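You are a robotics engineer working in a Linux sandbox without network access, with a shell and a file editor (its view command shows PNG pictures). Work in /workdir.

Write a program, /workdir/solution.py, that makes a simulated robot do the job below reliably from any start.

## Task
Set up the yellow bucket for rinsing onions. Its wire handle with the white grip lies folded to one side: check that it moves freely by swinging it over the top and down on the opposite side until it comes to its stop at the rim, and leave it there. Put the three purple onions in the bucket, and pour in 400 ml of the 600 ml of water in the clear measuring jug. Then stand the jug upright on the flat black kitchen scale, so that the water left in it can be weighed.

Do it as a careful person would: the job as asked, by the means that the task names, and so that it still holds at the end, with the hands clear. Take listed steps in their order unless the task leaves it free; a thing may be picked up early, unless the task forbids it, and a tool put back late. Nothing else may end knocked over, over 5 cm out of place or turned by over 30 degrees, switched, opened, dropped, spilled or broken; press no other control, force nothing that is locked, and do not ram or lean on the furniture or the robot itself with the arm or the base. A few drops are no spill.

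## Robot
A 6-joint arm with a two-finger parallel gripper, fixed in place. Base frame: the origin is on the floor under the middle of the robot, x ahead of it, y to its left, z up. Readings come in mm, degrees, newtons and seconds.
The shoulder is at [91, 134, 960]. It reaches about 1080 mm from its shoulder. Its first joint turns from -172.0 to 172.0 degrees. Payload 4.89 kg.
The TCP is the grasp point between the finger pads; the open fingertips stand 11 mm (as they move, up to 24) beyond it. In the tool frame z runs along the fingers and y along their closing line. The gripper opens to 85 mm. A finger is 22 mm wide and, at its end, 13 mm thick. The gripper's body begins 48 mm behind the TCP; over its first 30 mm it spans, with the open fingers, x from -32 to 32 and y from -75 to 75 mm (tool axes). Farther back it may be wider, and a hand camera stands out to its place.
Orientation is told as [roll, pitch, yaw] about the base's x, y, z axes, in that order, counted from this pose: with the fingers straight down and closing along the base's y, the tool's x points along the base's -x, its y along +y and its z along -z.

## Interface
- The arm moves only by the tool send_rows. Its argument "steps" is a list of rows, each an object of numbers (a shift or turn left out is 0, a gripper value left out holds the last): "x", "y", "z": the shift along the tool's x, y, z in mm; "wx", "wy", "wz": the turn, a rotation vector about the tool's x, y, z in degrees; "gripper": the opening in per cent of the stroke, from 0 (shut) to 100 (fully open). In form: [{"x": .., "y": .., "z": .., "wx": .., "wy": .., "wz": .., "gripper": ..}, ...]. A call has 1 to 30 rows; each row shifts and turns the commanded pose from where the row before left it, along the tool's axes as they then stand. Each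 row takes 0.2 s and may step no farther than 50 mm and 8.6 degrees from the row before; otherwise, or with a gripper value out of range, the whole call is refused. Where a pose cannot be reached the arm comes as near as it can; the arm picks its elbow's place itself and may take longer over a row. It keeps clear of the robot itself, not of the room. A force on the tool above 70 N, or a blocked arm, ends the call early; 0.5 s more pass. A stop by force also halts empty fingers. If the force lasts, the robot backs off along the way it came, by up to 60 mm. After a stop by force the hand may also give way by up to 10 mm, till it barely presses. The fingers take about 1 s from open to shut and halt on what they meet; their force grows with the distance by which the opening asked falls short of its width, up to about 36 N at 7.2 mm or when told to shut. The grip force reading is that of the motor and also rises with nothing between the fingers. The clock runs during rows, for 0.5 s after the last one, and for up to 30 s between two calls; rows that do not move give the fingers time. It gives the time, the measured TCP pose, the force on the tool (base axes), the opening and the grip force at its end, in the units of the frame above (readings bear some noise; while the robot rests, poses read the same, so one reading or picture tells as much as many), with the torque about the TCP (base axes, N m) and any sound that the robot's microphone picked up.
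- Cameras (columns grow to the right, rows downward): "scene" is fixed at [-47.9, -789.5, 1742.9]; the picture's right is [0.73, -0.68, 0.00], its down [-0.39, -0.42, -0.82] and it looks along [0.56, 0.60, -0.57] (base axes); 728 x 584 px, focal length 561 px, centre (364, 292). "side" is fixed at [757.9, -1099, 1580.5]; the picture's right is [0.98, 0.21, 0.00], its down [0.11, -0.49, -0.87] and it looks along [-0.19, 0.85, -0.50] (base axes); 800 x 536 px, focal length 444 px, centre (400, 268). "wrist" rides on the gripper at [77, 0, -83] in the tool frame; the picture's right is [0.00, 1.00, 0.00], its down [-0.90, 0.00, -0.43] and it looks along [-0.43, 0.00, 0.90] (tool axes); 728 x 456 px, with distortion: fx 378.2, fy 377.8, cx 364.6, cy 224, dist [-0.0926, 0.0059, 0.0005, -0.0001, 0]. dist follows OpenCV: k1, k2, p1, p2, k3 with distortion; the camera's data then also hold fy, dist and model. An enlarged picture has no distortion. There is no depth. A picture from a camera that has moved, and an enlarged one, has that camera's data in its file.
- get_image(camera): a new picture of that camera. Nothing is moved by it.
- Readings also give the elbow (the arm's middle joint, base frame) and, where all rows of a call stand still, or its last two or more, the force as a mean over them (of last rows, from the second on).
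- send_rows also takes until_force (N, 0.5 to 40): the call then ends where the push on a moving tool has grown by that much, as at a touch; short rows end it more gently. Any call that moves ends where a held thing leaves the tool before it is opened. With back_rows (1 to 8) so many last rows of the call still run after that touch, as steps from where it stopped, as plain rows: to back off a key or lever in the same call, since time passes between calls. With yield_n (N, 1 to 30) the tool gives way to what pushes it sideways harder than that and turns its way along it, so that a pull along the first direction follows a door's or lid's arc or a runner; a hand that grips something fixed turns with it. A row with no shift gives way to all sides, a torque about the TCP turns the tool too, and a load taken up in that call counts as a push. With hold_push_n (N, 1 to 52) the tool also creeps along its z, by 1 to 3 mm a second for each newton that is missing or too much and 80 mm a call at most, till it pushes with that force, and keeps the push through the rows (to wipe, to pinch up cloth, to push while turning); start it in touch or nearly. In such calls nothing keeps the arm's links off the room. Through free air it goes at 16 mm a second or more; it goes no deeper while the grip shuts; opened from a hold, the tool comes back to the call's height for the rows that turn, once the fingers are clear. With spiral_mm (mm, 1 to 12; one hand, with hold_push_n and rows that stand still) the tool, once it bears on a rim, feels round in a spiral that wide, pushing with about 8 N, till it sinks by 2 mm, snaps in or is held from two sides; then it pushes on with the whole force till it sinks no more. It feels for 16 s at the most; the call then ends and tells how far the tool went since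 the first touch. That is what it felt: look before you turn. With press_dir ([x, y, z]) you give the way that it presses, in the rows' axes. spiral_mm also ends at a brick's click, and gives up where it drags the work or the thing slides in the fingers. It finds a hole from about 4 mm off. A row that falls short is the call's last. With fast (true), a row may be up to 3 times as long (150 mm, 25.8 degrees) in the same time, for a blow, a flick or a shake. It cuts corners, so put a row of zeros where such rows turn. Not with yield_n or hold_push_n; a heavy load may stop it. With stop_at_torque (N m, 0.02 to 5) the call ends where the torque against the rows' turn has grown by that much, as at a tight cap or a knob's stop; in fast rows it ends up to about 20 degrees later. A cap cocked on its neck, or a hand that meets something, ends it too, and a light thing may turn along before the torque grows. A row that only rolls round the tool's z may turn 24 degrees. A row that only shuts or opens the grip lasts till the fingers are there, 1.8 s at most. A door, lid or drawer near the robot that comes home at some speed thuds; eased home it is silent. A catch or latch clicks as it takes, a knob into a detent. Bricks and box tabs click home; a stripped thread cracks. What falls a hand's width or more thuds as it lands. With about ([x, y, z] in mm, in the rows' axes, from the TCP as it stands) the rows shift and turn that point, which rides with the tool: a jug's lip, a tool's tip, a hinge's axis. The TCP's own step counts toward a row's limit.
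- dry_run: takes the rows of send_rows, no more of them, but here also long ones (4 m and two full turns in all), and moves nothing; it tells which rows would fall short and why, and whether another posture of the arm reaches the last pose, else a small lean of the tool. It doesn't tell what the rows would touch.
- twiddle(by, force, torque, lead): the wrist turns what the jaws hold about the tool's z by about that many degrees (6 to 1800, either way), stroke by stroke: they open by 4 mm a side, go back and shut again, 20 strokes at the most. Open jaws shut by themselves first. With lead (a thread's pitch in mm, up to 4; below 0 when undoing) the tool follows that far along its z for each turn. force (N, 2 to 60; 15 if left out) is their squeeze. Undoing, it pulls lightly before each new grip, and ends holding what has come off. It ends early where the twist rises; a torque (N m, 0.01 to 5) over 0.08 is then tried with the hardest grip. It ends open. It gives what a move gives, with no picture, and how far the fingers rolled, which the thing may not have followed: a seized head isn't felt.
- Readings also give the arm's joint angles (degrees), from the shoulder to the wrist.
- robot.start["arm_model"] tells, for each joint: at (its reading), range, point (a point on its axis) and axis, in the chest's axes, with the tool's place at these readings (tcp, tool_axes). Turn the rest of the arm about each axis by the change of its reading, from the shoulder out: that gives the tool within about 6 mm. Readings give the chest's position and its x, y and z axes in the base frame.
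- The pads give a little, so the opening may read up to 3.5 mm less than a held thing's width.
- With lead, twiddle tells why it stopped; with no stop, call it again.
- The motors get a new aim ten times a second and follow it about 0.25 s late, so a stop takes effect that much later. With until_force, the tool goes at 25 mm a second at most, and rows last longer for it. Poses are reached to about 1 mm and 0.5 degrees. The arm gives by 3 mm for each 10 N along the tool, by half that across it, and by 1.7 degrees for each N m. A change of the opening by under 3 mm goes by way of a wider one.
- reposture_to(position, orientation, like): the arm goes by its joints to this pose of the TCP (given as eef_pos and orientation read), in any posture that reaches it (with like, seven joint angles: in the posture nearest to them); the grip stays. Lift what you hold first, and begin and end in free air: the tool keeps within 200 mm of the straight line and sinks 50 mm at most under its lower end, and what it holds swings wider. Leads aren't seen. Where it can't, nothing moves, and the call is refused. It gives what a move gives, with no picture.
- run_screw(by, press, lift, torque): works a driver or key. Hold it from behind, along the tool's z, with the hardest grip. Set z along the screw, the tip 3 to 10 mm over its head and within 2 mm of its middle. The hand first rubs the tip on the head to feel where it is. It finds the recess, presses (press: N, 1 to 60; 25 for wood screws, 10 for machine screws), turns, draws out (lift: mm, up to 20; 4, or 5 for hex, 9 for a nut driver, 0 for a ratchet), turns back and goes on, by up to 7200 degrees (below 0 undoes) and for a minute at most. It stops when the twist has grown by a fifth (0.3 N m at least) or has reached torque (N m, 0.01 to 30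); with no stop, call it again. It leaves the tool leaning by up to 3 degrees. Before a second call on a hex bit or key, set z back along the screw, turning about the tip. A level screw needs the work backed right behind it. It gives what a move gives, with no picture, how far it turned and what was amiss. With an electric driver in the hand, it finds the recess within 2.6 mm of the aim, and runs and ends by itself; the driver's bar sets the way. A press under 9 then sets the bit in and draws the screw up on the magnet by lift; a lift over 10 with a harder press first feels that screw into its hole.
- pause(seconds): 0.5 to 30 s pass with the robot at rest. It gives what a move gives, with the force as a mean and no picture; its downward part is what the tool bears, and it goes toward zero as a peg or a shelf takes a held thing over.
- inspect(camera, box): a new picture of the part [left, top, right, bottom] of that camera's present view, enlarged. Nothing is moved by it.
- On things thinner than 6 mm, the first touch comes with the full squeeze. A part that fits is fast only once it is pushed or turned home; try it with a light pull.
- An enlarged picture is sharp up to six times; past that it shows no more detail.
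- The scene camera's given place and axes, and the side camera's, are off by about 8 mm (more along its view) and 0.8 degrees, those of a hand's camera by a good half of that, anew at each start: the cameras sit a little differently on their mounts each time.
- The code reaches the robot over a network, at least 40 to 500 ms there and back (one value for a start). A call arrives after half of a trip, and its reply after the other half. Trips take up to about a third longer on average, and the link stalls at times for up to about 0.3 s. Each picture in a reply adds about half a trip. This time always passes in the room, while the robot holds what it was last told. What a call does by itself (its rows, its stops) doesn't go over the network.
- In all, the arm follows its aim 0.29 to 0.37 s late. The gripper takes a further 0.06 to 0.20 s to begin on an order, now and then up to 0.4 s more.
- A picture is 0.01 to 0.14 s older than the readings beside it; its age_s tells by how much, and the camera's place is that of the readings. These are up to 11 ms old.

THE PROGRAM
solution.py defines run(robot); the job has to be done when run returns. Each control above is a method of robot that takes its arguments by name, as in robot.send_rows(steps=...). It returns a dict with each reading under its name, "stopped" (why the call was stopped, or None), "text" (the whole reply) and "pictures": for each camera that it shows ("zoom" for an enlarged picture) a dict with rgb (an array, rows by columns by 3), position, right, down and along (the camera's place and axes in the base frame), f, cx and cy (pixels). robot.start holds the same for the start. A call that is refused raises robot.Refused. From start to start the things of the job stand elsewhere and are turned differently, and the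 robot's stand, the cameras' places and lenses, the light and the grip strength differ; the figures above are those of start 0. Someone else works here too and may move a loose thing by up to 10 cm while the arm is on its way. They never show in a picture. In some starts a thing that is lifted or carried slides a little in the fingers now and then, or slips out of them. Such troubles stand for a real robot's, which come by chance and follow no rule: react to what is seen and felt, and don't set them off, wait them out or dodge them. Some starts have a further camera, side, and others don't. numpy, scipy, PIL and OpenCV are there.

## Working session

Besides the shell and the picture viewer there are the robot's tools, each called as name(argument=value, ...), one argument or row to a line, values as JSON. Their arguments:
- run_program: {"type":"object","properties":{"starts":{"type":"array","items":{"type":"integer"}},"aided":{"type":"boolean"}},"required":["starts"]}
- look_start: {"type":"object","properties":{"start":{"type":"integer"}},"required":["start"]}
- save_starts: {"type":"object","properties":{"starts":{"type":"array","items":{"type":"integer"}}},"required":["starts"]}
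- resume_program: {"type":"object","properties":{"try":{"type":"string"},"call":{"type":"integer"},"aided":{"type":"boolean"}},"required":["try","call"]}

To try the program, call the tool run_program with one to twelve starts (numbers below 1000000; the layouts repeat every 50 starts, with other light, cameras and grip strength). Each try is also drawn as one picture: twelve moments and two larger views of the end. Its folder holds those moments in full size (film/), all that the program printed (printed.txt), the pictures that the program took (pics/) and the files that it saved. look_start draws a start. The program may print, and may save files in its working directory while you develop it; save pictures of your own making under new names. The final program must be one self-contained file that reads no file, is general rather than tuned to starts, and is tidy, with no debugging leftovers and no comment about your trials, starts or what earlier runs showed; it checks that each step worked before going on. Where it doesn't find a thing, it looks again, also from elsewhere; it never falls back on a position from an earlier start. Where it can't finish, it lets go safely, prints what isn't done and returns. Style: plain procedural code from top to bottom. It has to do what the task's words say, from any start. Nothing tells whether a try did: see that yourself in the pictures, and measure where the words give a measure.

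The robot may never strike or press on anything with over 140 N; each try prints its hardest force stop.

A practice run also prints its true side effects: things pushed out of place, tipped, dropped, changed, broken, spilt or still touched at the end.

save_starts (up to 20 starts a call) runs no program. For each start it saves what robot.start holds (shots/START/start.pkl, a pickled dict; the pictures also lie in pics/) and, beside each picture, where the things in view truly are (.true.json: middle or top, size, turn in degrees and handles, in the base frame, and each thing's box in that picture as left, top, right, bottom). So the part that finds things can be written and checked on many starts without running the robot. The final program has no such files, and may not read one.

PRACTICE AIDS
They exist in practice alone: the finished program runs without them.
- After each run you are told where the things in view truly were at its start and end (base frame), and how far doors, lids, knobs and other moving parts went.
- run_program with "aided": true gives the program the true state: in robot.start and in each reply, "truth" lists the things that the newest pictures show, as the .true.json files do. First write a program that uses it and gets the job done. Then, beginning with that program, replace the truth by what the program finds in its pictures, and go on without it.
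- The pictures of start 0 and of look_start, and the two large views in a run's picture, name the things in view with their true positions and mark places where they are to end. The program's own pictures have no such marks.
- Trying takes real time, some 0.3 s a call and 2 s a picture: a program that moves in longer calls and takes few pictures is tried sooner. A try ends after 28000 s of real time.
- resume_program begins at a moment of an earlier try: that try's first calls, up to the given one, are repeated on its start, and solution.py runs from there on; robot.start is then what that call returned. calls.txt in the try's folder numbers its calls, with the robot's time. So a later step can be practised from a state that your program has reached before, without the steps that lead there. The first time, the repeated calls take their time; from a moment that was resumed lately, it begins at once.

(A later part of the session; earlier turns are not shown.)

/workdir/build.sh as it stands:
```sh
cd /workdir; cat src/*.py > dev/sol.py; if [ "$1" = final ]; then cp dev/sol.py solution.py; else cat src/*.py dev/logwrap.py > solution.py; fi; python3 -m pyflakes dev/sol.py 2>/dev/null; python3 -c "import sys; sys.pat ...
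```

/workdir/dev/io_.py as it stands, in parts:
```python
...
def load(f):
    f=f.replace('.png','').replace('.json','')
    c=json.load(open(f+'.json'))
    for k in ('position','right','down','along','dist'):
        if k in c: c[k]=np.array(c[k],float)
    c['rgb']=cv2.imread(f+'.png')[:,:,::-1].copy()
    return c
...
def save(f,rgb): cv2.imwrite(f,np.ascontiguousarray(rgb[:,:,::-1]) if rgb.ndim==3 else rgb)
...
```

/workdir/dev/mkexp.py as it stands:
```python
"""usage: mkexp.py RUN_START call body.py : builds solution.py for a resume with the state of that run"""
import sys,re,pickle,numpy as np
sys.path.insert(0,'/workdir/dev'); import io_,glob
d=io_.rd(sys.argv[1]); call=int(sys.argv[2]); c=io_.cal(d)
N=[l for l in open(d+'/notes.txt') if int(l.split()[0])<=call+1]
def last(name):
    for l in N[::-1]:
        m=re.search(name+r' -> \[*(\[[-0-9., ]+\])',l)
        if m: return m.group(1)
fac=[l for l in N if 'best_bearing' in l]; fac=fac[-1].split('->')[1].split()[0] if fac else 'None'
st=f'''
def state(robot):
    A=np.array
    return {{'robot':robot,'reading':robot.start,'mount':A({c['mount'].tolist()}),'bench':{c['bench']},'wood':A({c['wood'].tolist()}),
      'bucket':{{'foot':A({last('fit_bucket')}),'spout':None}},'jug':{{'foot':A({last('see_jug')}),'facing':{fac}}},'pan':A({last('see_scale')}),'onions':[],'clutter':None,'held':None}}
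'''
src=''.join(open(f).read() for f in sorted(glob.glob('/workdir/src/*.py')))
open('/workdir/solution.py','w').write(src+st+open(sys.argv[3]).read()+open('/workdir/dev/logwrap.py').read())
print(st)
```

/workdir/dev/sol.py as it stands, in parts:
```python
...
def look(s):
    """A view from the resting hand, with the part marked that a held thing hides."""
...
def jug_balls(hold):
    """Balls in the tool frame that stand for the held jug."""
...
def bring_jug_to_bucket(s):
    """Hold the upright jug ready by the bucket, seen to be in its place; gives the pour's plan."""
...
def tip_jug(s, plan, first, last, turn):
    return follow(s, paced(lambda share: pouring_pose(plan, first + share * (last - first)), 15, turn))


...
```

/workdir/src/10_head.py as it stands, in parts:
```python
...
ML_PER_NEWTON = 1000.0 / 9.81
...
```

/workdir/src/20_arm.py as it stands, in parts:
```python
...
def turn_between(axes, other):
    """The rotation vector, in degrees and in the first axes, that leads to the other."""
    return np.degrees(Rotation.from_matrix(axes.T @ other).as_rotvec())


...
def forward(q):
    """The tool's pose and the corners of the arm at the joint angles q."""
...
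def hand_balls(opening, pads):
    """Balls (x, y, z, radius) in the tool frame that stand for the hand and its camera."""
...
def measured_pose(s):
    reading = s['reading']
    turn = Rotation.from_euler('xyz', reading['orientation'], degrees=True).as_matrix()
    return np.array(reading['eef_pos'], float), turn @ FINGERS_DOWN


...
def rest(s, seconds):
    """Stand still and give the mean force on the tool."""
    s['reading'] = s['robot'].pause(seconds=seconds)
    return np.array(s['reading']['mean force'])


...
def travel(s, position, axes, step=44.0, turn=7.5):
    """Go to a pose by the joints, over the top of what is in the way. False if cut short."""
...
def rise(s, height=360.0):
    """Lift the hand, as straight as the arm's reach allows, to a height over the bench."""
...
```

View /workdir/runs/028_start62/film.png

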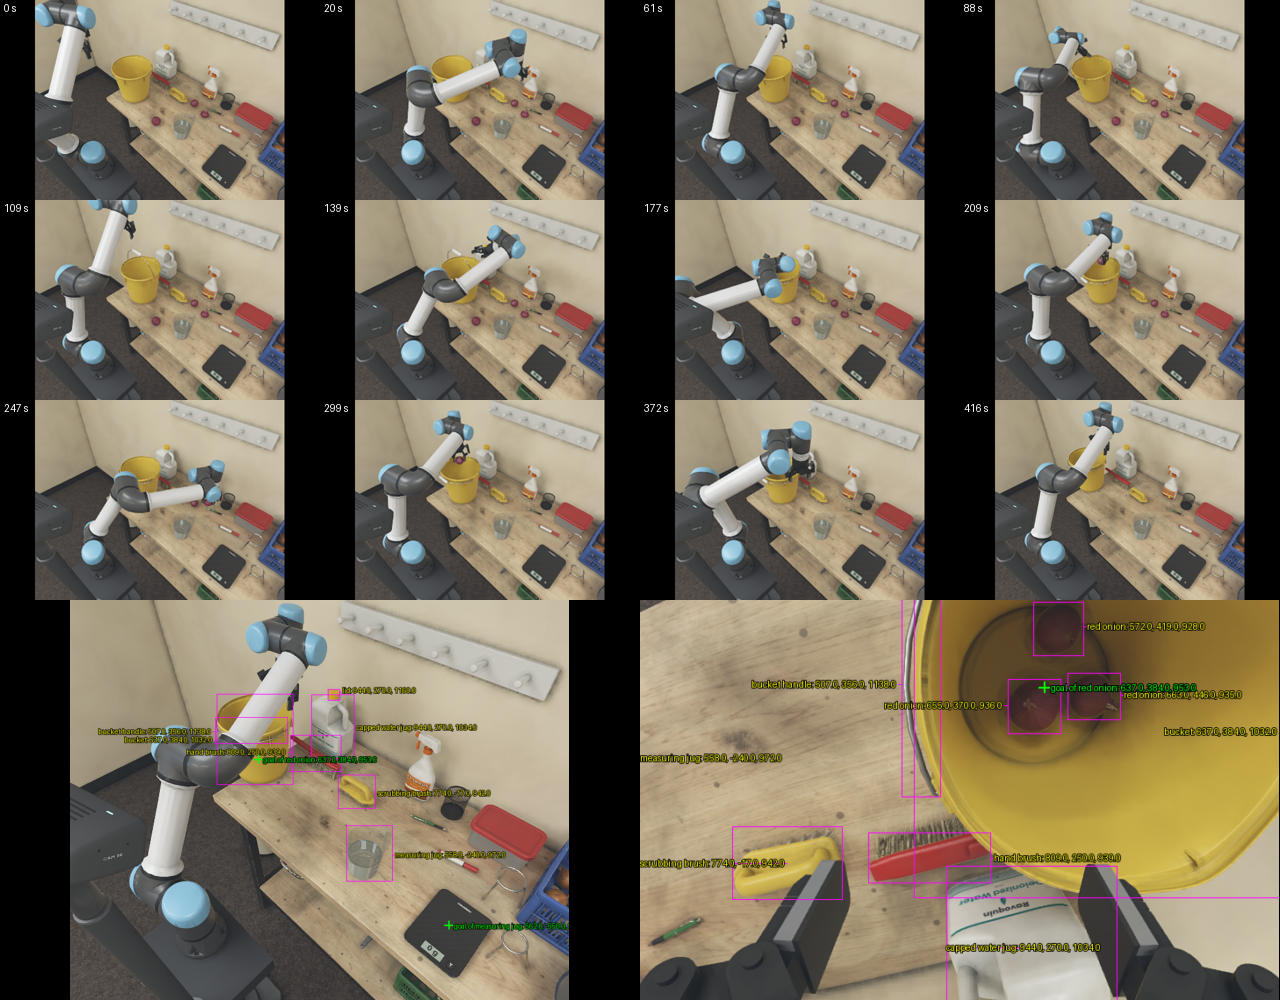

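```bash
cd /workdir; python3 - <<'E'
import pickle
L=pickle.load(open('runs/028_start62/log.pkl','rb'))
for i in (38,40,42,43): print(i,L[i][0],len(L[i][1].get('steps',[])),L[i][2].get('text','').replace('\n',' | '),'\n')
for r in ('027_start35','027_start45'):
    L=pickle.load(open(f'runs/{r}/log.pkl','rb'))
    on=False
    for i,(n,k,x) in enumerate(L):
        if n=='pause' and k['seconds']==20: on=True
        if on and n!='get_image': print(i,n,k.get('seconds') or len(k['steps']),x['t'],x['orientation'],round(-x.get('mean force',x['wrist_force'])[2]*101.9),x.get('wall'))
        if on and n=='get_image': break
E
```

```text
38 send_rows 23 t: 99.3 | eef_pos: [620.8, 369.9, 1248.7] | orientation: [71.3, 41.6, -169.2] | wrist_force: [0.2, 0.8, -1.1] | wrist_torque: [0.04, 0.01, 0.02] | gripper_width: 85.3 | gripper_force: 0.1 | joint angles: [41.1, 45.4, 0.0, 25.9, 20.5, 157.7, -83.9] | elbow: [284.8, 201.1, 1258.1] | joints allow a turn about the tool's z of: [260.0, 0.0] | chest position: [-0.1, -0.1, 960.0] | chest axes: [[1.0, 0.0, 0.0], [0.0, 1.0, 0.0], [0.0, 0.0, 1.0]] 

40 send_rows 23 t: 101.4 | eef_pos: [620.8, 369.8, 1248.6] | orientation: [71.3, 41.5, -169.2] | wrist_force: [-0.4, 1.3, -0.3] | wrist_torque: [-0.03, 0.01, 0.01] | gripper_width: 85.3 | gripper_force: 0.3 | joint angles: [41.1, 45.4, 0.0, 25.9, 20.4, 157.7, -83.9] | elbow: [282.2, 204.9, 1256.7] | out of reach, approached as far as the arm can: row 1 (row 1: the arm would meet the robot's body; short by 7.0 mm and 2.0 degrees) | joints allow a turn about the tool's z of: [260.0, 0.0] | chest position: [-0.1, -0.1, 960.0] | chest axes: [[1.0, 0.0, 0.0], [0.0, 1.0, 0.0], [0.0, 0.0, 1.0]] 

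42 send_rows 2 t: 103.3 | eef_pos: [620.8, 369.8, 1248.6] | orientation: [71.3, 41.5, -169.2] | wrist_force: [0.5, -0.2, -1.1] | wrist_torque: [0.02, 0.0, -0.03] | gripper_width: 85.3 | gripper_force: 0.2 | joint angles: [41.1, 45.4, 0.0, 25.9, 20.4, 157.7, -83.9] | elbow: [282.2, 204.9, 1256.7] | out of reach, approached as far as the arm can: row 1 (row 1: the arm would meet the robot's body; short by 5.0 mm and 0.0 degrees) | joints allow a turn about the tool's z of: [260.0, 0.0] | chest position: [-0.1, -0.1, 960.0] | chest axes: [[1.0, 0.0, 0.0], [0.0, 1.0, 0.0], [0.0, 0.0, 1.0]] 

43 send_rows 22 t: 108.7 | eef_pos: [546.3, 250.7, 1407.1] | orientation: [-0.3, -3.8, 27.0] | wrist_force: [0.4, 0.7, -0.1] | wrist_torque: [-0.01, 0.02, 0.02] | gripper_width: 85.3 | gripper_force: 0.0 | joint angles: [12.8, 19.4, 0.0, 24.8, 47.9, 89.4, -14.2] | elbow: [197.9, 35.8, 1362.0] | joints allow a turn about the tool's z of: [190.0, -160.0] | chest position: [-0.1, -0.1, 960.0] | chest axes: [[1.0, 0.0, 0.0], [0.0, 1.0, 0.0], [0.0, 0.0, 1.0]] 

130 pause 20 335.7 [-2.0, 0.4, -79.7] 757 None
131 send_rows 20 340.6 [33.1, 0.0, -80.0] 754 None
132 send_rows 7 342.7 [39.0, -0.3, -80.0] 744 None
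133 pause 4 347.3 [39.0, -0.3, -80.0] 750 None
134 pause 3 350.8 [39.0, -0.3, -80.0] 752 None
135 send_rows 8 354.1 [43.7, 0.0, -79.9] 723 None
136 pause 4 358.7 [43.7, 0.0, -79.9] 757 None
137 pause 3 362.2 [43.7, 0.0, -79.9] 733 None
138 send_rows 7 364.4 [48.5, 0.2, -80.2] 652 None
139 pause 4 368.9 [48.5, 0.2, -80.2] 710 None
140 pause 3 372.4 [48.5, 0.2, -80.2] 673 None
141 send_rows 7 374.6 [53.7, 0.1, -80.2] 642 None
142 pause 4 379.2 [53.7, 0.1, -80.2] 594 None
143 pause 3 382.7 [53.7, 0.1, -80.2] 552 None
144 send_rows 7 384.9 [58.8, 0.0, -79.9] 571 None
145 pause 4 389.5 [58.8, 0.0, -79.9] 472 None
146 pause 3 393.0 [58.8, 0.0, -79.9] 440 None
147 send_rows 5 394.8 [61.5, -0.1, -79.9] 367 None
148 pause 4 399.3 [61.5, -0.1, -79.9] 397 None
149 pause 12 411.9 [61.5, -0.1, -79.9] 373 None
150 send_rows 2 413.0 [62.1, -0.1, -79.9] 357 None
151 pause 4 417.6 [62.1, -0.1, -79.9] 384 None
152 pause 12 430.1 [62.1, -0.1, -79.9] 365 None
153 send_rows 1 431.1 [62.1, -0.1, -79.9] 459 None
154 pause 4 435.6 [62.1, -0.1, -79.9] 354 None
155 pause 12 448.1 [62.1, -0.1, -79.9] 364 None
156 send_rows 1 449.1 [62.3, 0.3, -80.4] 296 None
157 pause 4 453.6 [62.3, 0.3, -80.4] 356 None
158 pause 12 466.2 [62.3, 0.3, -80.4] 362 None
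159 send_rows 24 472.0 [-1.7, -0.1, -79.9] 479 None
160 pause 15 487.6 [-1.8, -0.1, -79.9] 346 None
161 send_rows 30 495.8 [-0.2, 0.3, 49.8] 316 None
162 send_rows 7 497.9 [-2.4, 0.3, 50.8] 326 None
163 pause 0.5 499.0 [-2.4, 0.3, 50.7] 348 None
131 pause 20 347.5 [-2.5, 0.3, -70.0] 753 None
132 send_rows 20 352.8 [33.7, -0.1, -69.9] 560 None
133 send_rows 7 355.3 [38.7, -0.2, -69.9] 785 None
134 pause 4 360.0 [38.7, -0.2, -69.9] 762 None
135 pause 3 363.7 [38.7, -0.2, -69.9] 770 None
136 send_rows 8 367.0 [43.7, 0.4, -70.2] 744 None
137 pause 4 371.7 [43.7, 0.4, -70.2] 737 None
138 pause 3 375.4 [43.7, 0.4, -70.2] 718 None
139 send_rows 7 377.6 [48.8, -0.2, -70.1] 642 None
140 pause 4 382.3 [48.8, -0.2, -70.1] 654 None
141 pause 3 386.0 [48.8, -0.2, -70.1] 603 None
142 send_rows 8 388.4 [53.5, -0.1, -69.8] 540 None
143 pause 4 393.1 [53.5, -0.1, -69.8] 530 None
144 pause 3 396.8 [53.5, -0.1, -69.8] 504 None
145 send_rows 7 399.0 [59.0, 0.2, -70.1] 510 None
146 pause 4 403.7 [59.0, 0.2, -70.1] 433 None
147 pause 3 407.4 [59.0, 0.2, -70.1] 376 None
148 send_rows 3 408.8 [59.3, -0.1, -70.1] 336 None
149 pause 4 413.5 [59.3, -0.1, -70.1] 389 None
150 pause 12 426.2 [59.3, -0.1, -70.1] 375 None
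151 send_rows 3 427.6 [60.2, 0.0, -70.1] 336 None
152 pause 4 432.3 [60.2, 0.0, -70.1] 383 None
153 pause 12 445.0 [60.2, 0.0, -70.1] 354 None
154 send_rows 25 450.8 [-1.9, -0.2, -69.8] 448 None
155 pause 15 466.5 [-2.0, -0.1, -69.8] 355 None
156 send_rows 30 474.0 [-0.3, 0.4, 47.3] 357 None
157 send_rows 5 475.9 [-2.1, 0.3, 47.8] 377 None
158 pause 0.5 477.0 [-2.1, 0.3, 47.8] 339 None
```

```bash
cd /workdir; cat > dev/e4.py <<'E'
def run(robot):
    import time
    s=state(robot); s['hold']={'lean':0,'roll':90,'hover':120}; s['held']=jug_balls(s['hold']); s['jug']=None
    T0=time.time()
    plan=bring_jug_to_bucket(s)
    def say(w,t0): print(w, 'wall %.1f total %.0f t %.1f'%(time.time()-t0,time.time()-T0,s['reading']['t']),flush=True)
    def wait(n,sec=1):
        for _ in range(n):
            if time.time()-T0>1200: return
            t0=time.time(); f=rest(s,sec); say('pause %s load %.0f'%(sec,-f[2]*ML_PER_NEWTON),t0)
    def tip(a,b,turn):
        if time.time()-T0>1200: return
        t0=time.time(); tip_jug(s,plan,a,b,turn); say('tip %s %s'%(a,b),t0)
    wait(2,3); tip(0,36,2); wait(2); tip(36,44,2); wait(2)
    tip(44,48,1); tip(48,52,1); tip(52,56,1); wait(4); tip(56,48,2); wait(5); tip(48,56,2); tip(56,60,1); wait(4); tip(60,52,2); wait(4); tip(52,30,3); wait(3); tip(30,0,3); wait(3)
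E
python3 dev/mkexp.py 28_52 120 dev/e4.py >/dev/null
```

```text
(no output)
```

resume_program(
  try="028_start52",
  call=120,
)

```text
start 52: the program ran to its end; ended at 368 s after 44 calls; force stops 0; side effects: jug is still touched; picture: runs/030_start52/film.png
truly, at the start (base frame, mm): bucket handle middle [758.0, 147.0, 1138.0], turned to -93.0 degrees (shut 93.0, open -93.0); red onion middle [529.0, -136.0, 932.0], turned 55.0 degrees; bucket middle [638.0, 203.0, 1032.0], turned -115.0 degrees; red onion middle [745.0, -86.0, 931.0], turned -36.0 degrees; red onion middle [845.0, -186.0, 926.0], turned 162.0 degrees; measuring jug middle [571.0, -300.0, 972.0], turned 99.0 degrees; kitchen scale pan top [662.0, -500.0, 918.0], turned -90.0 degrees
truly, at the end (base frame, mm): bucket handle middle [516.0, 264.0, 1138.0], turned to 93.0 degrees (shut 93.0, open -93.0); red onion middle [658.0, 200.0, 936.0], turned 99.0 degrees; bucket middle [636.0, 207.0, 1032.0], turned -115.0 degrees; red onion middle [562.0, 224.0, 926.0], turned 107.0 degrees; red onion middle [618.0, 135.0, 929.0], turned 143.0 degrees; measuring jug middle [584.0, 171.0, 1247.0], turned 6.0 degrees; kitchen scale pan top [662.0, -500.0, 918.0], turned -90.0 degrees; lid middle [1044.0, 320.0, 1160.0], turned -90.0 degrees; hand brush middle [909.0, 300.0, 939.0], turned -90.0 degrees
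truly, parts that move: bucket handle turns from 93 (shut) to -93 (open) degrees: -93 at the start, -93 to 93 on the way, 93 at the end; kitchen scale tare button slides from 0 (shut) to 2 (open) mm: -0 at the start, -0 to -0 on the way, -0 at the end; spray bottle trigger turns from 0 (shut) to 20 (open) degrees: -0 at the start, -0 to -0 on the way, -0 at the end; left packing bench drawer slides from 0 (shut) to 415 (open) mm: 0 at the start, 0 to 0 on the way, 0 at the end
pause 3 load 765 wall 3.3 total 13 t 293.7
pause 3 load 766 wall 3.7 total 16 t 297.3
tip 0 36 wall 20.6 total 37 t 302.1
pause 1 load 753 wall 8.5 total 45 t 303.7
pause 1 load 744 wall 1.6 total 47 t 305.2
tip 36 44 wall 37.4 total 84 t 308.0
pause 1 load 735 wall 24.3 total 109 t 309.6
pause 1 load 757 wall 21.9 total 131 t 311.1
tip 44 48 wall 41.9 total 173 t 313.2
tip 48 52 wall 88.7 total 261 t 315.5
tip 52 56 wall 88.4 total 350 t 317.6
pause 1 load 559 wall 60.3 total 410 t 319.2
pause 1 load 528 wall 62.7 total 473 t 320.8
pause 1 load 512 wall 65.1 total 538 t 322.3
pause 1 load 521 wall 60.3 total 598 t 323.9
tip 56 48 wall 50.5 total 649 t 326.0
pause 1 load 510 wall 4.3 total 653 t 327.5
pause 1 load 522 wall 1.4 total 654 t 329.1
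pause 1 load 489 wall 1.4 total 656 t 330.7
pause 1 load 485 wall 2.8 total 659 t 332.2
pause 1 load 519 wall 1.4 total 660 t 333.8
tip 48 56 wall 14.4 total 674 t 335.9
tip 56 60 wall 28.7 total 703 t 337.8
pause 1 load 450 wall 26.1 total 729 t 339.4
pause 1 load 433 wall 25.4 total 755 t 340.9
pause 1 load 425 wall 22.7 total 777 t 342.5
pause 1 load 421 wall 20.9 total 798 t 344.1
tip 60 52 wall 21.4 total 820 t 346.0
pause 1 load 435 wall 5.2 total 825 t 347.5
pause 1 load 409 wall 1.5 total 826 t 349.1
pause 1 load 413 wall 2.5 total 829 t 350.7
pause 1 load 406 wall 1.5 total 830 t 352.2
tip 52 30 wall 12.9 total 843 t 354.9
pause 1 load 406 wall 1.7 total 845 t 356.5
pause 1 load 405 wall 1.5 total 847 t 358.1
pause 1 load 422 wall 1.3 total 848 t 359.6
tip 30 0 wall 3.5 total 851 t 362.9
pause 1 load 402 wall 1.4 total 853 t 364.5
pause 1 load 409 wall 1.3 total 854 t 366.1
pause 1 load 416 wall 1.2 total 855 t 367.6
```

```bash
cd /workdir; sh build.sh; cat > dev/selfc.py <<'E'
import pickle,glob,re,sys,numpy as np
sys.path.insert(0,'dev'); import sol
rows=[];body=[]
for f in sorted(glob.glob('runs/*/log.pkl')):
    try: L=pickle.load(open(f,'rb'))
    except Exception as e: continue
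    for i,e in enumerate(L):
        x=e[2]
        if not isinstance(x,dict) or 'joint angles' not in x: continue
        q=np.delete(np.array(x['joint angles'],float),2)
        t=x.get('text','')
        m=re.search(r"tool's z of: \[([-0-9.]+), ([-0-9.]+)\]",t)
        if m: rows.append([*q,float(m.group(1)),float(m.group(2)),x['gripper_width']])
        if 'out of reach' in t: body.append((f,i,q,re.search(r'out of reach[^\n]*',t).group(0)[:200]))
R=np.array(rows); np.save('dev/allow.npy',R); print(len(R))
for b in body: print(b[0][5:16],b[1],b[2],b[3][45:])
lo=R[:,5]-R[:,6]; hi=R[:,5]-R[:,7]; print(np.percentile(lo,[0,5,50,95,100]),np.percentile(hi,[0,5,50,95,100]))
lo=R[:,5]+R[:,7]; hi=R[:,5]+R[:,6]; print(np.percentile(lo,[0,5,50,95,100]),np.percentile(hi,[0,5,50,95,100]))
E
python3 dev/selfc.py
```

```text
3034
017_start41 16 [-10.7  43.9   4.8  51.1  77.   76.9] n: row 11 (row 11: joint 3 at its end (1 is at the shoulder); short by 5.0 mm and 1.0 degrees)
017_start41 19 [-10.8  45.1   2.6  49.7  76.9  76.8] n: row 2 (row 2: joint 3 at its end (1 is at the shoulder); short by 5.0 mm and 2.0 degrees)
017_start41 20 [-10.6  45.3   3.1  50.   77.4  77. ] n: row 3 (row 3: joint 3 at its end (1 is at the shoulder); short by 6.0 mm and 1.0 degrees)
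017_start41 23 [-10.5  46.    2.9  49.9  77.3  77.2] n: row 4 (row 4: joint 3 at its end (1 is at the shoulder); short by 5.0 mm and 1.0 degrees)
017_start41 24 [-10.4  43.9   7.9  52.8  77.3  77.2] n: row 2 (row 2: joint 3 at its end (1 is at the shoulder); short by 5.0 mm and 1.0 degrees)
018_start41 20 [-17.5  51.5   3.1  17.6  52.9  82.2] n: row 13 (row 13: joint 3 at its end (1 is at the shoulder); short by 4.0 mm and 1.0 degrees)
018_start41 22 [-17.3  51.1   3.9  18.7  53.   84.1] n: row 1 (row 1: joint 3 at its end (1 is at the shoulder); short by 5.0 mm and 1.0 degrees)
018_start7/ 20 [ 19.   46.6   2.   43.5 104.5  20.8] n: row 8 (row 8: joint 3 at its end (1 is at the shoulder); short by 10.0 mm and 2.0 degrees)
018_start7/ 21 [ 20.6  47.8   1.6  43.  106.8  22.7] n: row 5 (row 5: joint 3 at its end (1 is at the shoulder); short by 6.0 mm and 1.0 degrees)
018_start7/ 24 [ 24.8  49.7   5.7  46.1 109.7  27.7] n: row 17 (row 17: joint 3 at its end (1 is at the shoulder); short by 4.0 mm and 1.0 degrees)
018_start7/ 25 [ 25.5  50.    6.4  46.7 110.1  28.5] n: row 3 (row 3: joint 3 at its end (1 is at the shoulder); short by 8.0 mm and 1.0 degrees)
028_start62 40 [ 41.1  45.4  25.9  20.4 157.7 -83.9] n: row 1 (row 1: the arm would meet the robot's body; short by 7.0 mm and 2.0 degrees)
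028_start62 42 [ 41.1  45.4  25.9  20.4 157.7 -83.9] n: row 1 (row 1: the arm would meet the robot's body; short by 5.0 mm and 0.0 degrees)
[-510.5   -469.6   -152.65   113.535  171.6  ] [-170.5   -129.6    187.3    463.535  511.6  ]
[-176.7 -175.5 -170.6 -166.8   84.1] [ 84.1 166.7 170.8 175.8 176.6]
```

```bash
cd /workdir; cat > dev/selfc2.py <<'E'
import sys,numpy as np
sys.path.insert(0,'dev'); import sol
R=np.load('dev/allow.npy')
# which sign
for sg in (1,-1):
    a=R[:,5]+sg*R[:,6]; b=R[:,5]+sg*R[:,7]; print(sg,np.percentile(np.abs(a),[0,1,5,50,100]),np.percentile(np.abs(b),[0,1,5,50,100]))
a=R[:,5]+R[:,6]; b=R[:,5]+R[:,7]
k=(a<160)|(b>-160)
seen=set()
for r,x,y in zip(R[k],a[k],b[k]):
    key=tuple(np.round(r[2:6]/3))
    if key in seen: continue
    seen.add(key); print(np.round(r[:6]),r[8],'allowed',round(y),round(x))
print('max q4',np.sort(R[:,4])[-60::4]); print('min q4',np.sort(R[:,4])[:60:4])
m=R[:,4]>135
seen=set()
for r,x,y in zip(R[m],a[m],b[m]):
    key=tuple(np.round(r[2:5]/3))
    if key in seen: continue
    seen.add(key); print(np.round(r[:6]),r[8],'allowed',round(y),round(x))
E
python3 dev/selfc2.py
```

```text
1 [ 84.1 166.2 166.7 170.8 176.6] [ 83.9   166.233 166.8   170.6   176.7  ]
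-1 [  3.6    5.3    8.5  153.05 510.5 ] [  4.4   9.   26.8 187.3 511.6]
[-17.  51.   4.  19.  53.  84.] 85.4 allowed 84 84
[ 41.  45.  26.  20. 158. -84.] 85.3 allowed -84 176
max q4 [140.5 140.9 141.  141.5 141.7 142.  142.1 144.4 145.  148.5 152.5 157.5
 157.7 157.8 158.2]
min q4 [25.9 28.1 31.6 32.4 32.8 33.1 33.3 34.9 35.7 37.1 37.3 37.5 37.9 38.3
 38.5]
[ 32.  14.  65.  56. 139.  -1.] 85.2 allowed -171 169
[ 33.  14.  65.  55. 140.  -1.] 85.2 allowed -171 169
[ 33.  14.  80.  70. 140.  -1.] 85.2 allowed -171 169
[ 31.  14.  80.  72. 141.  -4.] 85.2 allowed -174 176
[ 31.  14.  72.  64. 141.  -4.] 85.2 allowed -174 176
[ 32.  13.  67.  57. 141.  -3.] 85.2 allowed -173 167
[ 30.  14.  81.  75. 142.  -6.] 85.2 allowed -176 174
[ 30.  14.  73.  67. 142.  -6.] 85.2 allowed -176 174
[ 33.  12.  75.  64. 141.  -2.] 85.2 allowed -172 168
[ 44.  44.  25.  29. 144.  88.] 85.2 allowed -172 168
[ 44.  43.  26.  30. 145.  87.] 85.2 allowed -173 167
[ 43.  48.  18.  19. 145.  90.] 85.2 allowed -170 170
[ 43.  48.  19.  20. 145.  89.] 85.2 allowed -171 169
[ 46.  20.  65.  55. 145. 154.] 18.1 allowed -176 174
[ 46.  15.  72.  62. 147. 149.] 18.1 allowed -171 169
[ 48.   9.  81.  76. 152. 154.] 85.0 allowed -176 174
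[ 36.   6.  86. 111. 137.  -4.] 85.1 allowed -174 176
[ 36.   6.  85. 110. 137.  -4.] 85.1 allowed -174 176
[ 36.  45.  26.  44. 158. -89.] 85.1 allowed -169 171
[ 36.  46.  25.  43. 158. -89.] 85.1 allowed -169 171
[  32.   55.   17.   52.  142. -120.] 85.1 allowed -170 170
[  32.   49.   28.   57.  142. -120.] 85.1 allowed -170 170
[  31.   48.   29.   57.  142. -121.] 85.1 allowed -171 169
[ 36.  49.  20.  34. 158. -89.] 85.1 allowed -169 171
[ 39.  33.  44.  24. 152. -12.] 18.3 allowed -172 168
[ 39.  31.  48.  26. 152. -13.] 18.3 allowed -173 167
[ 38.  14.  79.  68. 148.  -8.] 85.0 allowed -168 172
[ 38.  14.  80.  68. 148.  -8.] 85.0 allowed -168 172
[ 41.  24.  57.  32. 156.   1.] 85.0 allowed -169 171
[ 36.   6.  85. 109. 137.  -2.] 85.1 allowed -172 168
[ 36.  43.  29.  48. 158. -92.] 85.1 allowed -172 168
[  32.   54.   20.   53.  142. -121.] 85.1 allowed -171 169
[  32.   47.   31.   59.  142. -122.] 85.1 allowed -172 168
[ 36.  46.  25.  38. 158. -91.] 85.1 allowed -171 169
[ 39.  32.  46.  26. 153. -14.] 18.4 allowed -174 176
[ 38.  14.  80.  70. 149. -10.] 85.0 allowed -170 170
[ 38.  14.  80.  70. 148. -10.] 85.0 allowed -170 170
[ 41.  23.  59.  34. 158.  -0.] 85.0 allowed -170 170
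[ 26.  17.  64.  68. 138.  38.] 85.3 allowed -172 168
[ 39.   1.  89. 106. 138.   2.] 85.3 allowed -168 172
[ 42.  45.  24.  22. 158. -80.] 85.3 allowed -170 170
[ 42.  46.  22.  21. 158. -80.] 85.3 allowed -170 170
[  38.   39.   46.   67.  142. -123.] 85.3 allowed -173 167
[  37.   38.   47.   67.  142. -122.] 85.3 allowed -172 168
[  37.   35.   52.   69.  142. -123.] 85.3 allowed -173 167
[  37.   35.   52.   70.  142. -123.] 85.3 allowed -173 167
[ 41.  45.  26.  20. 158. -84.] 85.3 allowed -84 176
[ 38.  -8.  99. 109. 137.  -2.] 85.0 allowed -172 168
```

```bash
cd /workdir; cat > dev/e5.py <<'E'
def run(robot):
    import re
    s=state(robot); s['jug']=None
    look(s)
    rise(s)
    q0=np.array([0,10,60,70,90,0.])
    travel(s,*forward(q0)[:2])
    rng=np.random.default_rng(0); out=[]
    for k in range(160):
        q1=np.array([0,0,rng.uniform(15,150),rng.uniform(-60,60) if k%4 else rng.uniform(-60,267),rng.choice([rng.uniform(130,165),rng.uniform(15,165)]),rng.uniform(-168,168)])
        q1[1]=np.clip(60-q1[2],-40,20)
        Q=np.linspace(q0,q1,31)[1:]
        position,axes=measured_pose(s); rows=[]
        for q in Q:
            p,a,_=forward(q)
            step=np.concatenate([axes.T@(p-position),turn_between(axes,a)]); rows.append(dict(zip(('x','y','z','wx','wy','wz'),step.tolist()))); position,axes=p,a
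        try: t=robot.dry_run(steps=rows)['text']
        except robot.Refused as e: t='REF '+str(e)
        out.append((Q,t))
    import pickle; pickle.dump(out,open('dry.pkl','wb'))
    for Q,t in out[:6]: print(Q[-1].round(),t[:300])
E
python3 dev/mkexp.py 28_55 20 dev/e5.py; sed -n 18,26p runs/028_start55/calls.txt | cut -c1-150; sed -n 128,140p runs/028_start62/calls.txt | cut -c1-120
```

```text
def state(robot):
    A=np.array
    return {'robot':robot,'reading':robot.start,'mount':A([2.1017766944435263, -0.3877530594064328, 8.989268790809348, 0.04298554030057536, 0.592403845701313, 0.4517619297799059]),'bench':899.9067176002277,'wood':A([182.0, 169.0, 143.0]),
      'bucket':{'foot':A([512.6, 216.2, 899.9]),'spout':None},'jug':{'foot':A([590.5, -314.0, 899.9]),'facing':None},'pan':A([563.0, -596.0, 918.9]),'onions':[],'clutter':None,'held':None}

18 44.8 s get_image
19 55.2 s send_rows
20 57.3 s send_rows
21 58.4 s pause
22 58.5 s get_image
23 63.7 s send_rows
24 64.8 s pause
25 64.8 s get_image
26 68.5 s send_rows
128 310.3 s send_rows
129 311.7 s send_rows
130 314.4 s send_rows
131 316.1 s send_rows
132 317.1 s pause
133 317.2 s get_image
134 322.5 s send_rows
135 323.6 s pause
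136 323.8 s get_image
137 328.3 s send_rows
138 329.4 s pause
139 329.5 s get_image
140 333.0 s send_rows
```

resume_program(
  try="028_start55",
  call=20,
)

```text
start 55: the program ran to its end; ended at 76 s after 163 calls; force stops 0; side effects: none; picture: runs/031_start55/film.png
truly, at the start (base frame, mm): bucket handle middle [645.0, 214.0, 1138.0], turned to -93.0 degrees (shut 93.0, open -93.0); red onion middle [460.0, -90.0, 932.0], turned -164.0 degrees; bucket middle [512.0, 217.0, 1032.0], turned -91.0 degrees; red onion middle [596.0, -157.0, 931.0], turned -69.0 degrees; red onion middle [674.0, -33.0, 926.0], turned 26.0 degrees; measuring jug middle [576.0, -311.0, 972.0], turned 167.0 degrees; kitchen scale pan top [562.0, -600.0, 918.0], turned -90.0 degrees
truly, at the end (base frame, mm): bucket handle middle [645.0, 214.0, 1138.0], turned to -93.0 degrees (shut 93.0, open -93.0); red onion middle [460.0, -90.0, 932.0], turned -164.0 degrees; bucket middle [512.0, 217.0, 1032.0], turned -91.0 degrees; red onion middle [596.0, -157.0, 931.0], turned -69.0 degrees; red onion middle [674.0, -33.0, 926.0], turned 26.0 degrees; measuring jug middle [576.0, -311.0, 972.0], turned 167.0 degrees; kitchen scale pan top [562.0, -600.0, 918.0], turned -90.0 degrees; lid middle [944.0, 220.0, 1160.0], turned -90.0 degrees; hand brush middle [809.0, 200.0, 939.0], turned -90.0 degrees; scrubbing brush middle [774.0, -67.0, 942.0], turned -90.0 degrees; capped water jug middle [944.0, 220.0, 1034.0], turned -90.0 degrees
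truly, parts that move: bucket handle turns from 93 (shut) to -93 (open) degrees: -93 at the start, -93 to -93 on the way, -93 at the end; spray bottle trigger turns from 0 (shut) to 20 (open) degrees: -0 at the start, -0 to -0 on the way, -0 at the end
[  0. -40. 101.  28. 131. 139.] every row is in reach
[  0. -37.  97.  28. 155. 106.] every row is in reach
[  0.  20.  15.  43. 124. 122.] every row is in reach
[   0.  -28.   88.  -24.  145. -126.] would fall short: row 21, 22, 23, 24, 25, 26, 27, 28, 29, 30 (row 21: the arm would meet the robot's body; short by 17.0 mm and 6.0 degrees; another posture of the arm reaches the last pose)
[  0. -40. 106. 152. 152. 162.] every row is in reach
[   0.  -40.  108.   18.   73. -123.] every row is in reach
```

```bash
cd /workdir; sh build.sh; ls runs/031_start55 runs/031_start55/pics; cat > dev/selfc3.py <<'E'
import sys,re,pickle,numpy as np
sys.path.insert(0,'dev'); import sol
D=pickle.load(open('runs/031_start55/dry.pkl','rb'))
def selfgap(q):
    p,a,c=sol.forward(q); h=sol.hand_balls(85,True); m=p+h[:,:3]@a.T
    out=[]
    for i,j,r in ((2,3,45),(0,1,55)):
        d=c[j]-c[i]; t=np.clip((m-c[i])@d/(d@d),0,1); g=np.linalg.norm(m-c[i]-t[:,None]*d,axis=1)-h[:,3]-r
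        out.append((round(g.min()),int(g.argmin()),round(float(t[g.argmin()]),2)))
    return out
ok=[]
for Q,t in D:
    if t.startswith('every'): ok+=list(Q); continue
    m=re.search(r'\(row (\d+): ([^;]*); short by ([0-9.]+) mm and ([0-9.]+)',t)
    if not m: print(t); continue
    k=int(m.group(1))-1; ok+=list(Q[:k])
    print(Q[k].round(),m.group(2)[:32],m.group(3),m.group(4),selfgap(Q[k-1]),selfgap(Q[k]))
g=np.array([selfgap(q)[0][0] for q in ok]); o=np.argsort(g)
for i in o[:12]: print(ok[i].round(),selfgap(ok[i]))
for q in ([41.1,45.4,25.9,20.4,157.7,-83.9],[42,46,22,21,158,-80],[36,45,26,44,158,-89]): print(selfgap(np.array(q)))
E
python3 dev/selfc3.py
```

```text
runs/031_start55:
calls.txt
dry.pkl
film
film.png
log.pkl
notes.txt
pics
printed.txt
solution.py

runs/031_start55/pics:
029_wrist.json
029_wrist.png
[  0. -17.  80.   4. 128. -88.] the arm would meet the robot's b 17.0 6.0 [(0, 23, 0.59), (188, 17, 0.91)] [(-11, 23, 0.6), (193, 17, 0.93)]
[  0. -27. 105.  -4. 142. -40.] the arm would meet the robot's b 9.0 4.0 [(-29, 4, 0.86), (168, 23, 0.74)] [(-28, 4, 0.87), (173, 23, 0.75)]
[  0.  15.  48.  -9. 130.  39.] the arm would meet the robot's b 7.0 2.0 [(-7, 16, 0.74), (164, 20, 1.0)] [(-15, 16, 0.74), (161, 20, 1.0)]
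[  0. -33. 137.  56. 139.   9.] the arm would meet the robot's b 10.0 1.0 [(37, 4, 0.89), (94, 23, 0.02)] [(33, 4, 0.89), (84, 24, 0.01)]
[  0. -32. 111.   3. 145. 121.] the arm would meet the robot's b 6.0 2.0 [(-3, 15, 0.68), (133, 4, 0.47)] [(-7, 15, 0.68), (127, 4, 0.45)]
[  0. -33. 136.  57. 129. 114.] the arm would meet the robot's b 9.0 2.0 [(56, 7, 1.0), (86, 4, 0.0)] [(52, 7, 1.0), (69, 4, 0.0)]
[  0. -35. 119.   5. 133. -71.] the arm would meet the robot's b 5.0 2.0 [(3, 23, 0.6), (119, 6, 0.44)] [(-6, 23, 0.6), (112, 6, 0.44)]
[  0. -24.  87. -15. 136.   3.] the arm would meet the robot's b 8.0 2.0 [(-38, 4, 0.72), (145, 23, 0.88)] [(-41, 4, 0.73), (146, 23, 0.9)]
[  0.  13.  49. -14. 127.  13.] the arm would meet the robot's b 7.0 2.0 [(-10, 4, 0.66), (126, 20, 1.0)] [(-12, 4, 0.67), (126, 20, 1.0)]
[  0. -28. 125.   4. 101.  90.] the arm would meet the robot's b 7.0 2.0 [(45, 14, 0.51), (-2, 20, 0.44)] [(41, 14, 0.5), (-6, 20, 0.46)]
[  0.  -3.  65.  10. 145.  71.] the arm would meet the robot's b 10.0 3.0 [(0, 16, 0.83), (211, 4, 1.0)] [(-4, 16, 0.83), (210, 4, 1.0)]
[  0.   5.  57.  -5. 144. -40.] the arm would meet the robot's b 10.0 4.0 [(-29, 4, 0.87), (197, 23, 1.0)] [(-28, 4, 0.88), (201, 23, 1.0)]
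[  0. -25. 123.   6. 130.  73.] the arm would meet the robot's b 4.0 1.0 [(0, 16, 0.74), (89, 4, 0.52)] [(-7, 15, 0.69), (78, 4, 0.52)]
[  0. -33. 128.  -7. 127.  39.] the arm would meet the robot's b 5.0 1.0 [(-6, 16, 0.73), (45, 23, 0.5)] [(-12, 16, 0.73), (44, 23, 0.51)]
[  0. -14.  75.  10. 149. -88.] the arm would meet the robot's b 8.0 4.0 [(-2, 25, 0.8), (265, 6, 0.9)] [(-7, 25, 0.81), (263, 6, 0.91)]
[  0. -35. 114.   5. 141.  63.] the arm would meet the robot's b 10.0 2.0 [(-2, 16, 0.81), (135, 4, 0.6)] [(-7, 16, 0.81), (130, 4, 0.59)]
[  0. -38. 145.  42. 160.   1.] the arm would meet the robot's b 14.0 3.0 [(-15, 4, 0.92), (97, 25, 0.08)] [(-18, 4, 0.93), (91, 25, 0.07)]
[   0.  -15.   77.    2.  138. -110.] the arm would meet the robot's b 7.0 3.0 [(-11, 25, 0.76), (218, 6, 0.92)] [(-15, 25, 0.77), (216, 6, 0.93)]
[   0.  -37.  136.   25.  146. -144.] the arm would meet the robot's b 10.0 5.0 [(22, 25, 0.94), (90, 16, 0.15)] [(22, 25, 0.95), (79, 16, 0.15)]
[  0. -30. 132.  58.  77. -16.] the arm would meet the robot's b 11.0 1.0 [(89, 0, 1.0), (39, 11, 0.0)] [(89, 0, 1.0), (16, 11, 0.0)]
[  0. -38. 129.  10. 148.  64.] the arm would meet the robot's b 9.0 2.0 [(1, 16, 0.86), (103, 4, 0.46)] [(-2, 16, 0.86), (97, 4, 0.45)]
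[  0.   4.  59.  -6. 135. -40.] the arm would meet the robot's b 13.0 4.0 [(-35, 4, 0.81), (167, 23, 1.0)] [(-36, 4, 0.82), (169, 23, 1.0)]
[  0. -23.  85.   7. 147. -90.] the arm would meet the robot's b 11.0 6.0 [(-6, 25, 0.78), (243, 6, 0.79)] [(-11, 25, 0.8), (241, 6, 0.79)]
[  0.   0.  61. -18. 101.  -7.] the arm would meet the robot's b 18.0 3.0 [(-3, 11, 0.35), (62, 17, 1.0)] [(-14, 11, 0.35), (57, 17, 1.0)]
[  0.  10.  54.  -3. 114.  96.] the arm would meet the robot's b 6.0 2.0 [(2, 14, 0.53), (133, 11, 1.0)] [(-7, 8, 0.41), (127, 11, 1.0)]
[  0.  19.  33.   2. 138.  75.] the arm would meet the robot's b 8.0 2.0 [(-11, 16, 0.77), (184, 4, 1.0)] [(-16, 16, 0.77), (182, 4, 1.0)]
[  0. -28. 111.   6. 133.  87.] the arm would meet the robot's b 9.0 2.0 [(-1, 15, 0.69), (122, 4, 0.56)] [(-8, 15, 0.68), (113, 4, 0.55)]
[  0.  16.  41.  -8. 121. -47.] the arm would meet the robot's b 10.0 3.0 [(-32, 4, 0.74), (122, 17, 1.0)] [(-36, 4, 0.75), (122, 17, 1.0)]
[  0. -20. 100.   4. 131.  97.] the arm would meet the robot's b 19.0 5.0 [(-1, 14, 0.62), (147, 4, 0.63)] [(-10, 14, 0.61), (137, 4, 0.62)]
[  0. -29.  91.   6. 139.  63.] the arm would meet the robot's b 6.0 1.0 [(-1, 16, 0.8), (180, 4, 0.81)] [(-6, 16, 0.8), (177, 4, 0.8)]
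[  0. -32. 101.  15. 152.  96.] the arm would meet the robot's b 5.0 2.0 [(2, 16, 0.83), (194, 4, 0.57)] [(-1, 16, 0.83), (191, 4, 0.55)]
[  0. -40. 129.  21. 101. 147.] the arm would meet the robot's b 16.0 5.0 [(71, 7, 0.77), (-11, 11, 0.42)] [(69, 7, 0.76), (-22, 11, 0.43)]
[  0.  -0.  64.   4. 126. -91.] the arm would meet the robot's b 14.0 6.0 [(2, 23, 0.58), (181, 17, 1.0)] [(-11, 23, 0.59), (185, 17, 1.0)]
[  0.  16.  48.  -7. 121. -44.] the arm would meet the robot's b 6.0 2.0 [(-34, 4, 0.74), (121, 17, 1.0)] [(-39, 4, 0.74), (120, 17, 1.0)]
[  0.   8.  53.  -5. 142. -42.] the arm would meet the robot's b 11.0 4.0 [(-28, 4, 0.86), (193, 23, 1.0)] [(-27, 4, 0.87), (197, 23, 1.0)]
[  0.   1.  61.  -8. 104.  31.] the arm would meet the robot's b 13.0 2.0 [(-1, 14, 0.51), (98, 20, 0.95)] [(-12, 14, 0.51), (88, 20, 0.97)]
[  0.  20.  40. 251. 159.   5.] the arm would meet the robot's b 22.0 7.0 [(-1, 16, 0.79), (221, 0, 1.0)] [(-13, 16, 0.77), (214, 0, 1.0)]
[   0.  -40.  119.    0.  136. -120.] the arm would meet the robot's b 6.0 4.0 [(-11, 25, 0.77), (114, 14, 0.41)] [(-13, 25, 0.78), (108, 15, 0.41)]
[  0. -32. 120. -11.  99.  36.] the arm would meet the robot's b 12.0 3.0 [(0, 14, 0.49), (3, 17, 0.67)] [(-7, 14, 0.48), (0, 17, 0.7)]
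[  0. -21.  84. -11. 134. -19.] the arm would meet the robot's b 18.0 4.0 [(-54, 4, 0.76), (150, 23, 0.92)] [(-60, 4, 0.77), (152, 23, 0.95)]
[  0.  -1.  64.  -7. 127. -27.] the arm would meet the robot's b 4.0 1.0 [(-43, 4, 0.74), (139, 17, 1.0)] [(-50, 4, 0.75), (138, 17, 1.0)]
[  0.  20.  41. -28.  94. -12.] the arm would meet the robot's b 14.0 3.0 [(-4, 14, 0.42), (64, 17, 1.0)] [(-7, 14, 0.42), (68, 17, 1.0)]
[  0.  -4.  65.   6. 134. 106.] the arm would meet the robot's b 4.0 1.0 [(2, 14, 0.62), (208, 14, 1.0)] [(-3, 14, 0.61), (206, 14, 1.0)]
[  0. -27. 115. -19. 120. -24.] the arm would meet the robot's b 15.0 6.0 [(-38, 4, 0.7), (79, 17, 0.83)] [(-40, 4, 0.71), (87, 17, 0.86)]
[  0. -28. 126. -12.  87. -34.] the arm would meet the robot's b 11.0 3.0 [(22, 4, 0.61), (-2, 8, 0.66)] [(20, 4, 0.61), (-5, 8, 0.69)]
[  0.  -1.  64.  -1. 125. 109.] the arm would meet the robot's b 17.0 5.0 [(-6, 14, 0.56), (165, 11, 1.0)] [(-14, 14, 0.55), (162, 11, 1.0)]
[  0.  15.  46.  13. 153. -80.] the arm would meet the robot's b 4.0 2.0 [(2, 25, 0.82), (278, 24, 1.0)] [(-2, 25, 0.83), (284, 24, 1.0)]
[  0. -24.  87.   2. 127.  62.] the arm would meet the robot's b 7.0 1.0 [(-2, 15, 0.68), (167, 4, 0.88)] [(-11, 15, 0.68), (162, 4, 0.88)]
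[  0. -38. 128. -14. 146. -11.] the arm would meet the robot's b 10.0 4.0 [(-62, 4, 0.81), (113, 25, 0.55)] [(-64, 4, 0.82), (111, 7, 0.37)]
[  0.  -5.  68.  -9. 139.  36.] the arm would meet the robot's b 7.0 2.0 [(-13, 4, 0.65), (189, 23, 0.93)] [(-19, 4, 0.65), (188, 23, 0.95)]
[  0.  15.  49.  -6. 119. -76.] the arm would meet the robot's b 16.0 7.0 [(-1, 20, 0.42), (131, 17, 1.0)] [(-21, 20, 0.42), (133, 17, 1.0)]
[  0. -28. 113.  -0. 147. -54.] the arm would meet the robot's b 7.0 4.0 [(-9, 4, 0.92), (170, 6, 0.48)] [(-11, 24, 0.68), (164, 6, 0.47)]
[  0. -22. 101.  -6. 116. -65.] the arm would meet the robot's b 4.0 1.0 [(-10, 4, 0.73), (101, 17, 0.82)] [(-13, 4, 0.73), (106, 17, 0.85)]
[  0.  -2.  62.  -3. 137. -42.] the arm would meet the robot's b 4.0 1.0 [(-28, 4, 0.84), (181, 23, 1.0)] [(-28, 4, 0.84), (183, 23, 1.0)]
[  0. -20.  86.   5. 124. -98.] the arm would meet the robot's b 13.0 5.0 [(5, 23, 0.59), (174, 17, 0.85)] [(-7, 23, 0.59), (180, 17, 0.87)]
[  0. -31.  92.  -6. 137.  47.] the arm would meet the robot's b 14.0 2.0 [(-9, 16, 0.78), (168, 23, 0.69)] [(-13, 16, 0.78), (168, 23, 0.7)]
[  0.  14.  50.   1. 117.  65.] the arm would meet the robot's b 14.0 4.0 [(2, 14, 0.58), (169, 4, 1.0)] [(-11, 14, 0.57), (162, 4, 1.0)]
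[  0. -23. 111.   1. 117.  61.] the arm would meet the robot's b 14.0 3.0 [(1, 14, 0.58), (76, 20, 0.52)] [(-10, 14, 0.58), (73, 20, 0.54)]
[  0.   6.  55.  -3. 130. 132.] the arm would meet the robot's b 4.0 1.0 [(-4, 14, 0.54), (167, 11, 1.0)] [(-9, 14, 0.54), (165, 14, 1.0)]
[  0. -37. 126. -11. 144. -11.] [(-62, 4, 0.81), (113, 25, 0.55)]
[  0. -35. 123.  -8. 142. -11.] [(-59, 4, 0.8), (114, 25, 0.55)]
[  0. -33. 121.  -5. 140. -10.] [(-55, 4, 0.79), (114, 24, 0.57)]
[  0. -19.  83.  -7. 132. -18.] [(-54, 4, 0.76), (150, 23, 0.92)]
[  0. -32. 119.  -2. 138. -10.] [(-50, 4, 0.78), (113, 23, 0.59)]
[  0. -18.  82.  -4. 130. -17.] [(-47, 4, 0.75), (150, 23, 0.9)]
[  0. -30. 116.   1. 136.  -9.] [(-45, 4, 0.77), (112, 23, 0.58)]
[  0.  -0.  64.  -3. 125. -26.] [(-43, 4, 0.74), (139, 17, 1.0)]
[  0. -28. 114.   4. 135.  -9.] [(-39, 4, 0.76), (112, 23, 0.58)]
[  0. -16.  80.   0. 128. -16.] [(-39, 4, 0.74), (152, 17, 0.85)]
[  0. -22.  85. -10. 133.   3.] [(-38, 4, 0.72), (145, 23, 0.88)]
[  0. -25. 113. -15. 118. -23.] [(-38, 4, 0.7), (79, 17, 0.83)]
[(1, 25, 0.88), (307, 25, 1.0)]
[(3, 25, 0.88), (305, 25, 1.0)]
[(10, 25, 0.97), (339, 25, 1.0)]
```

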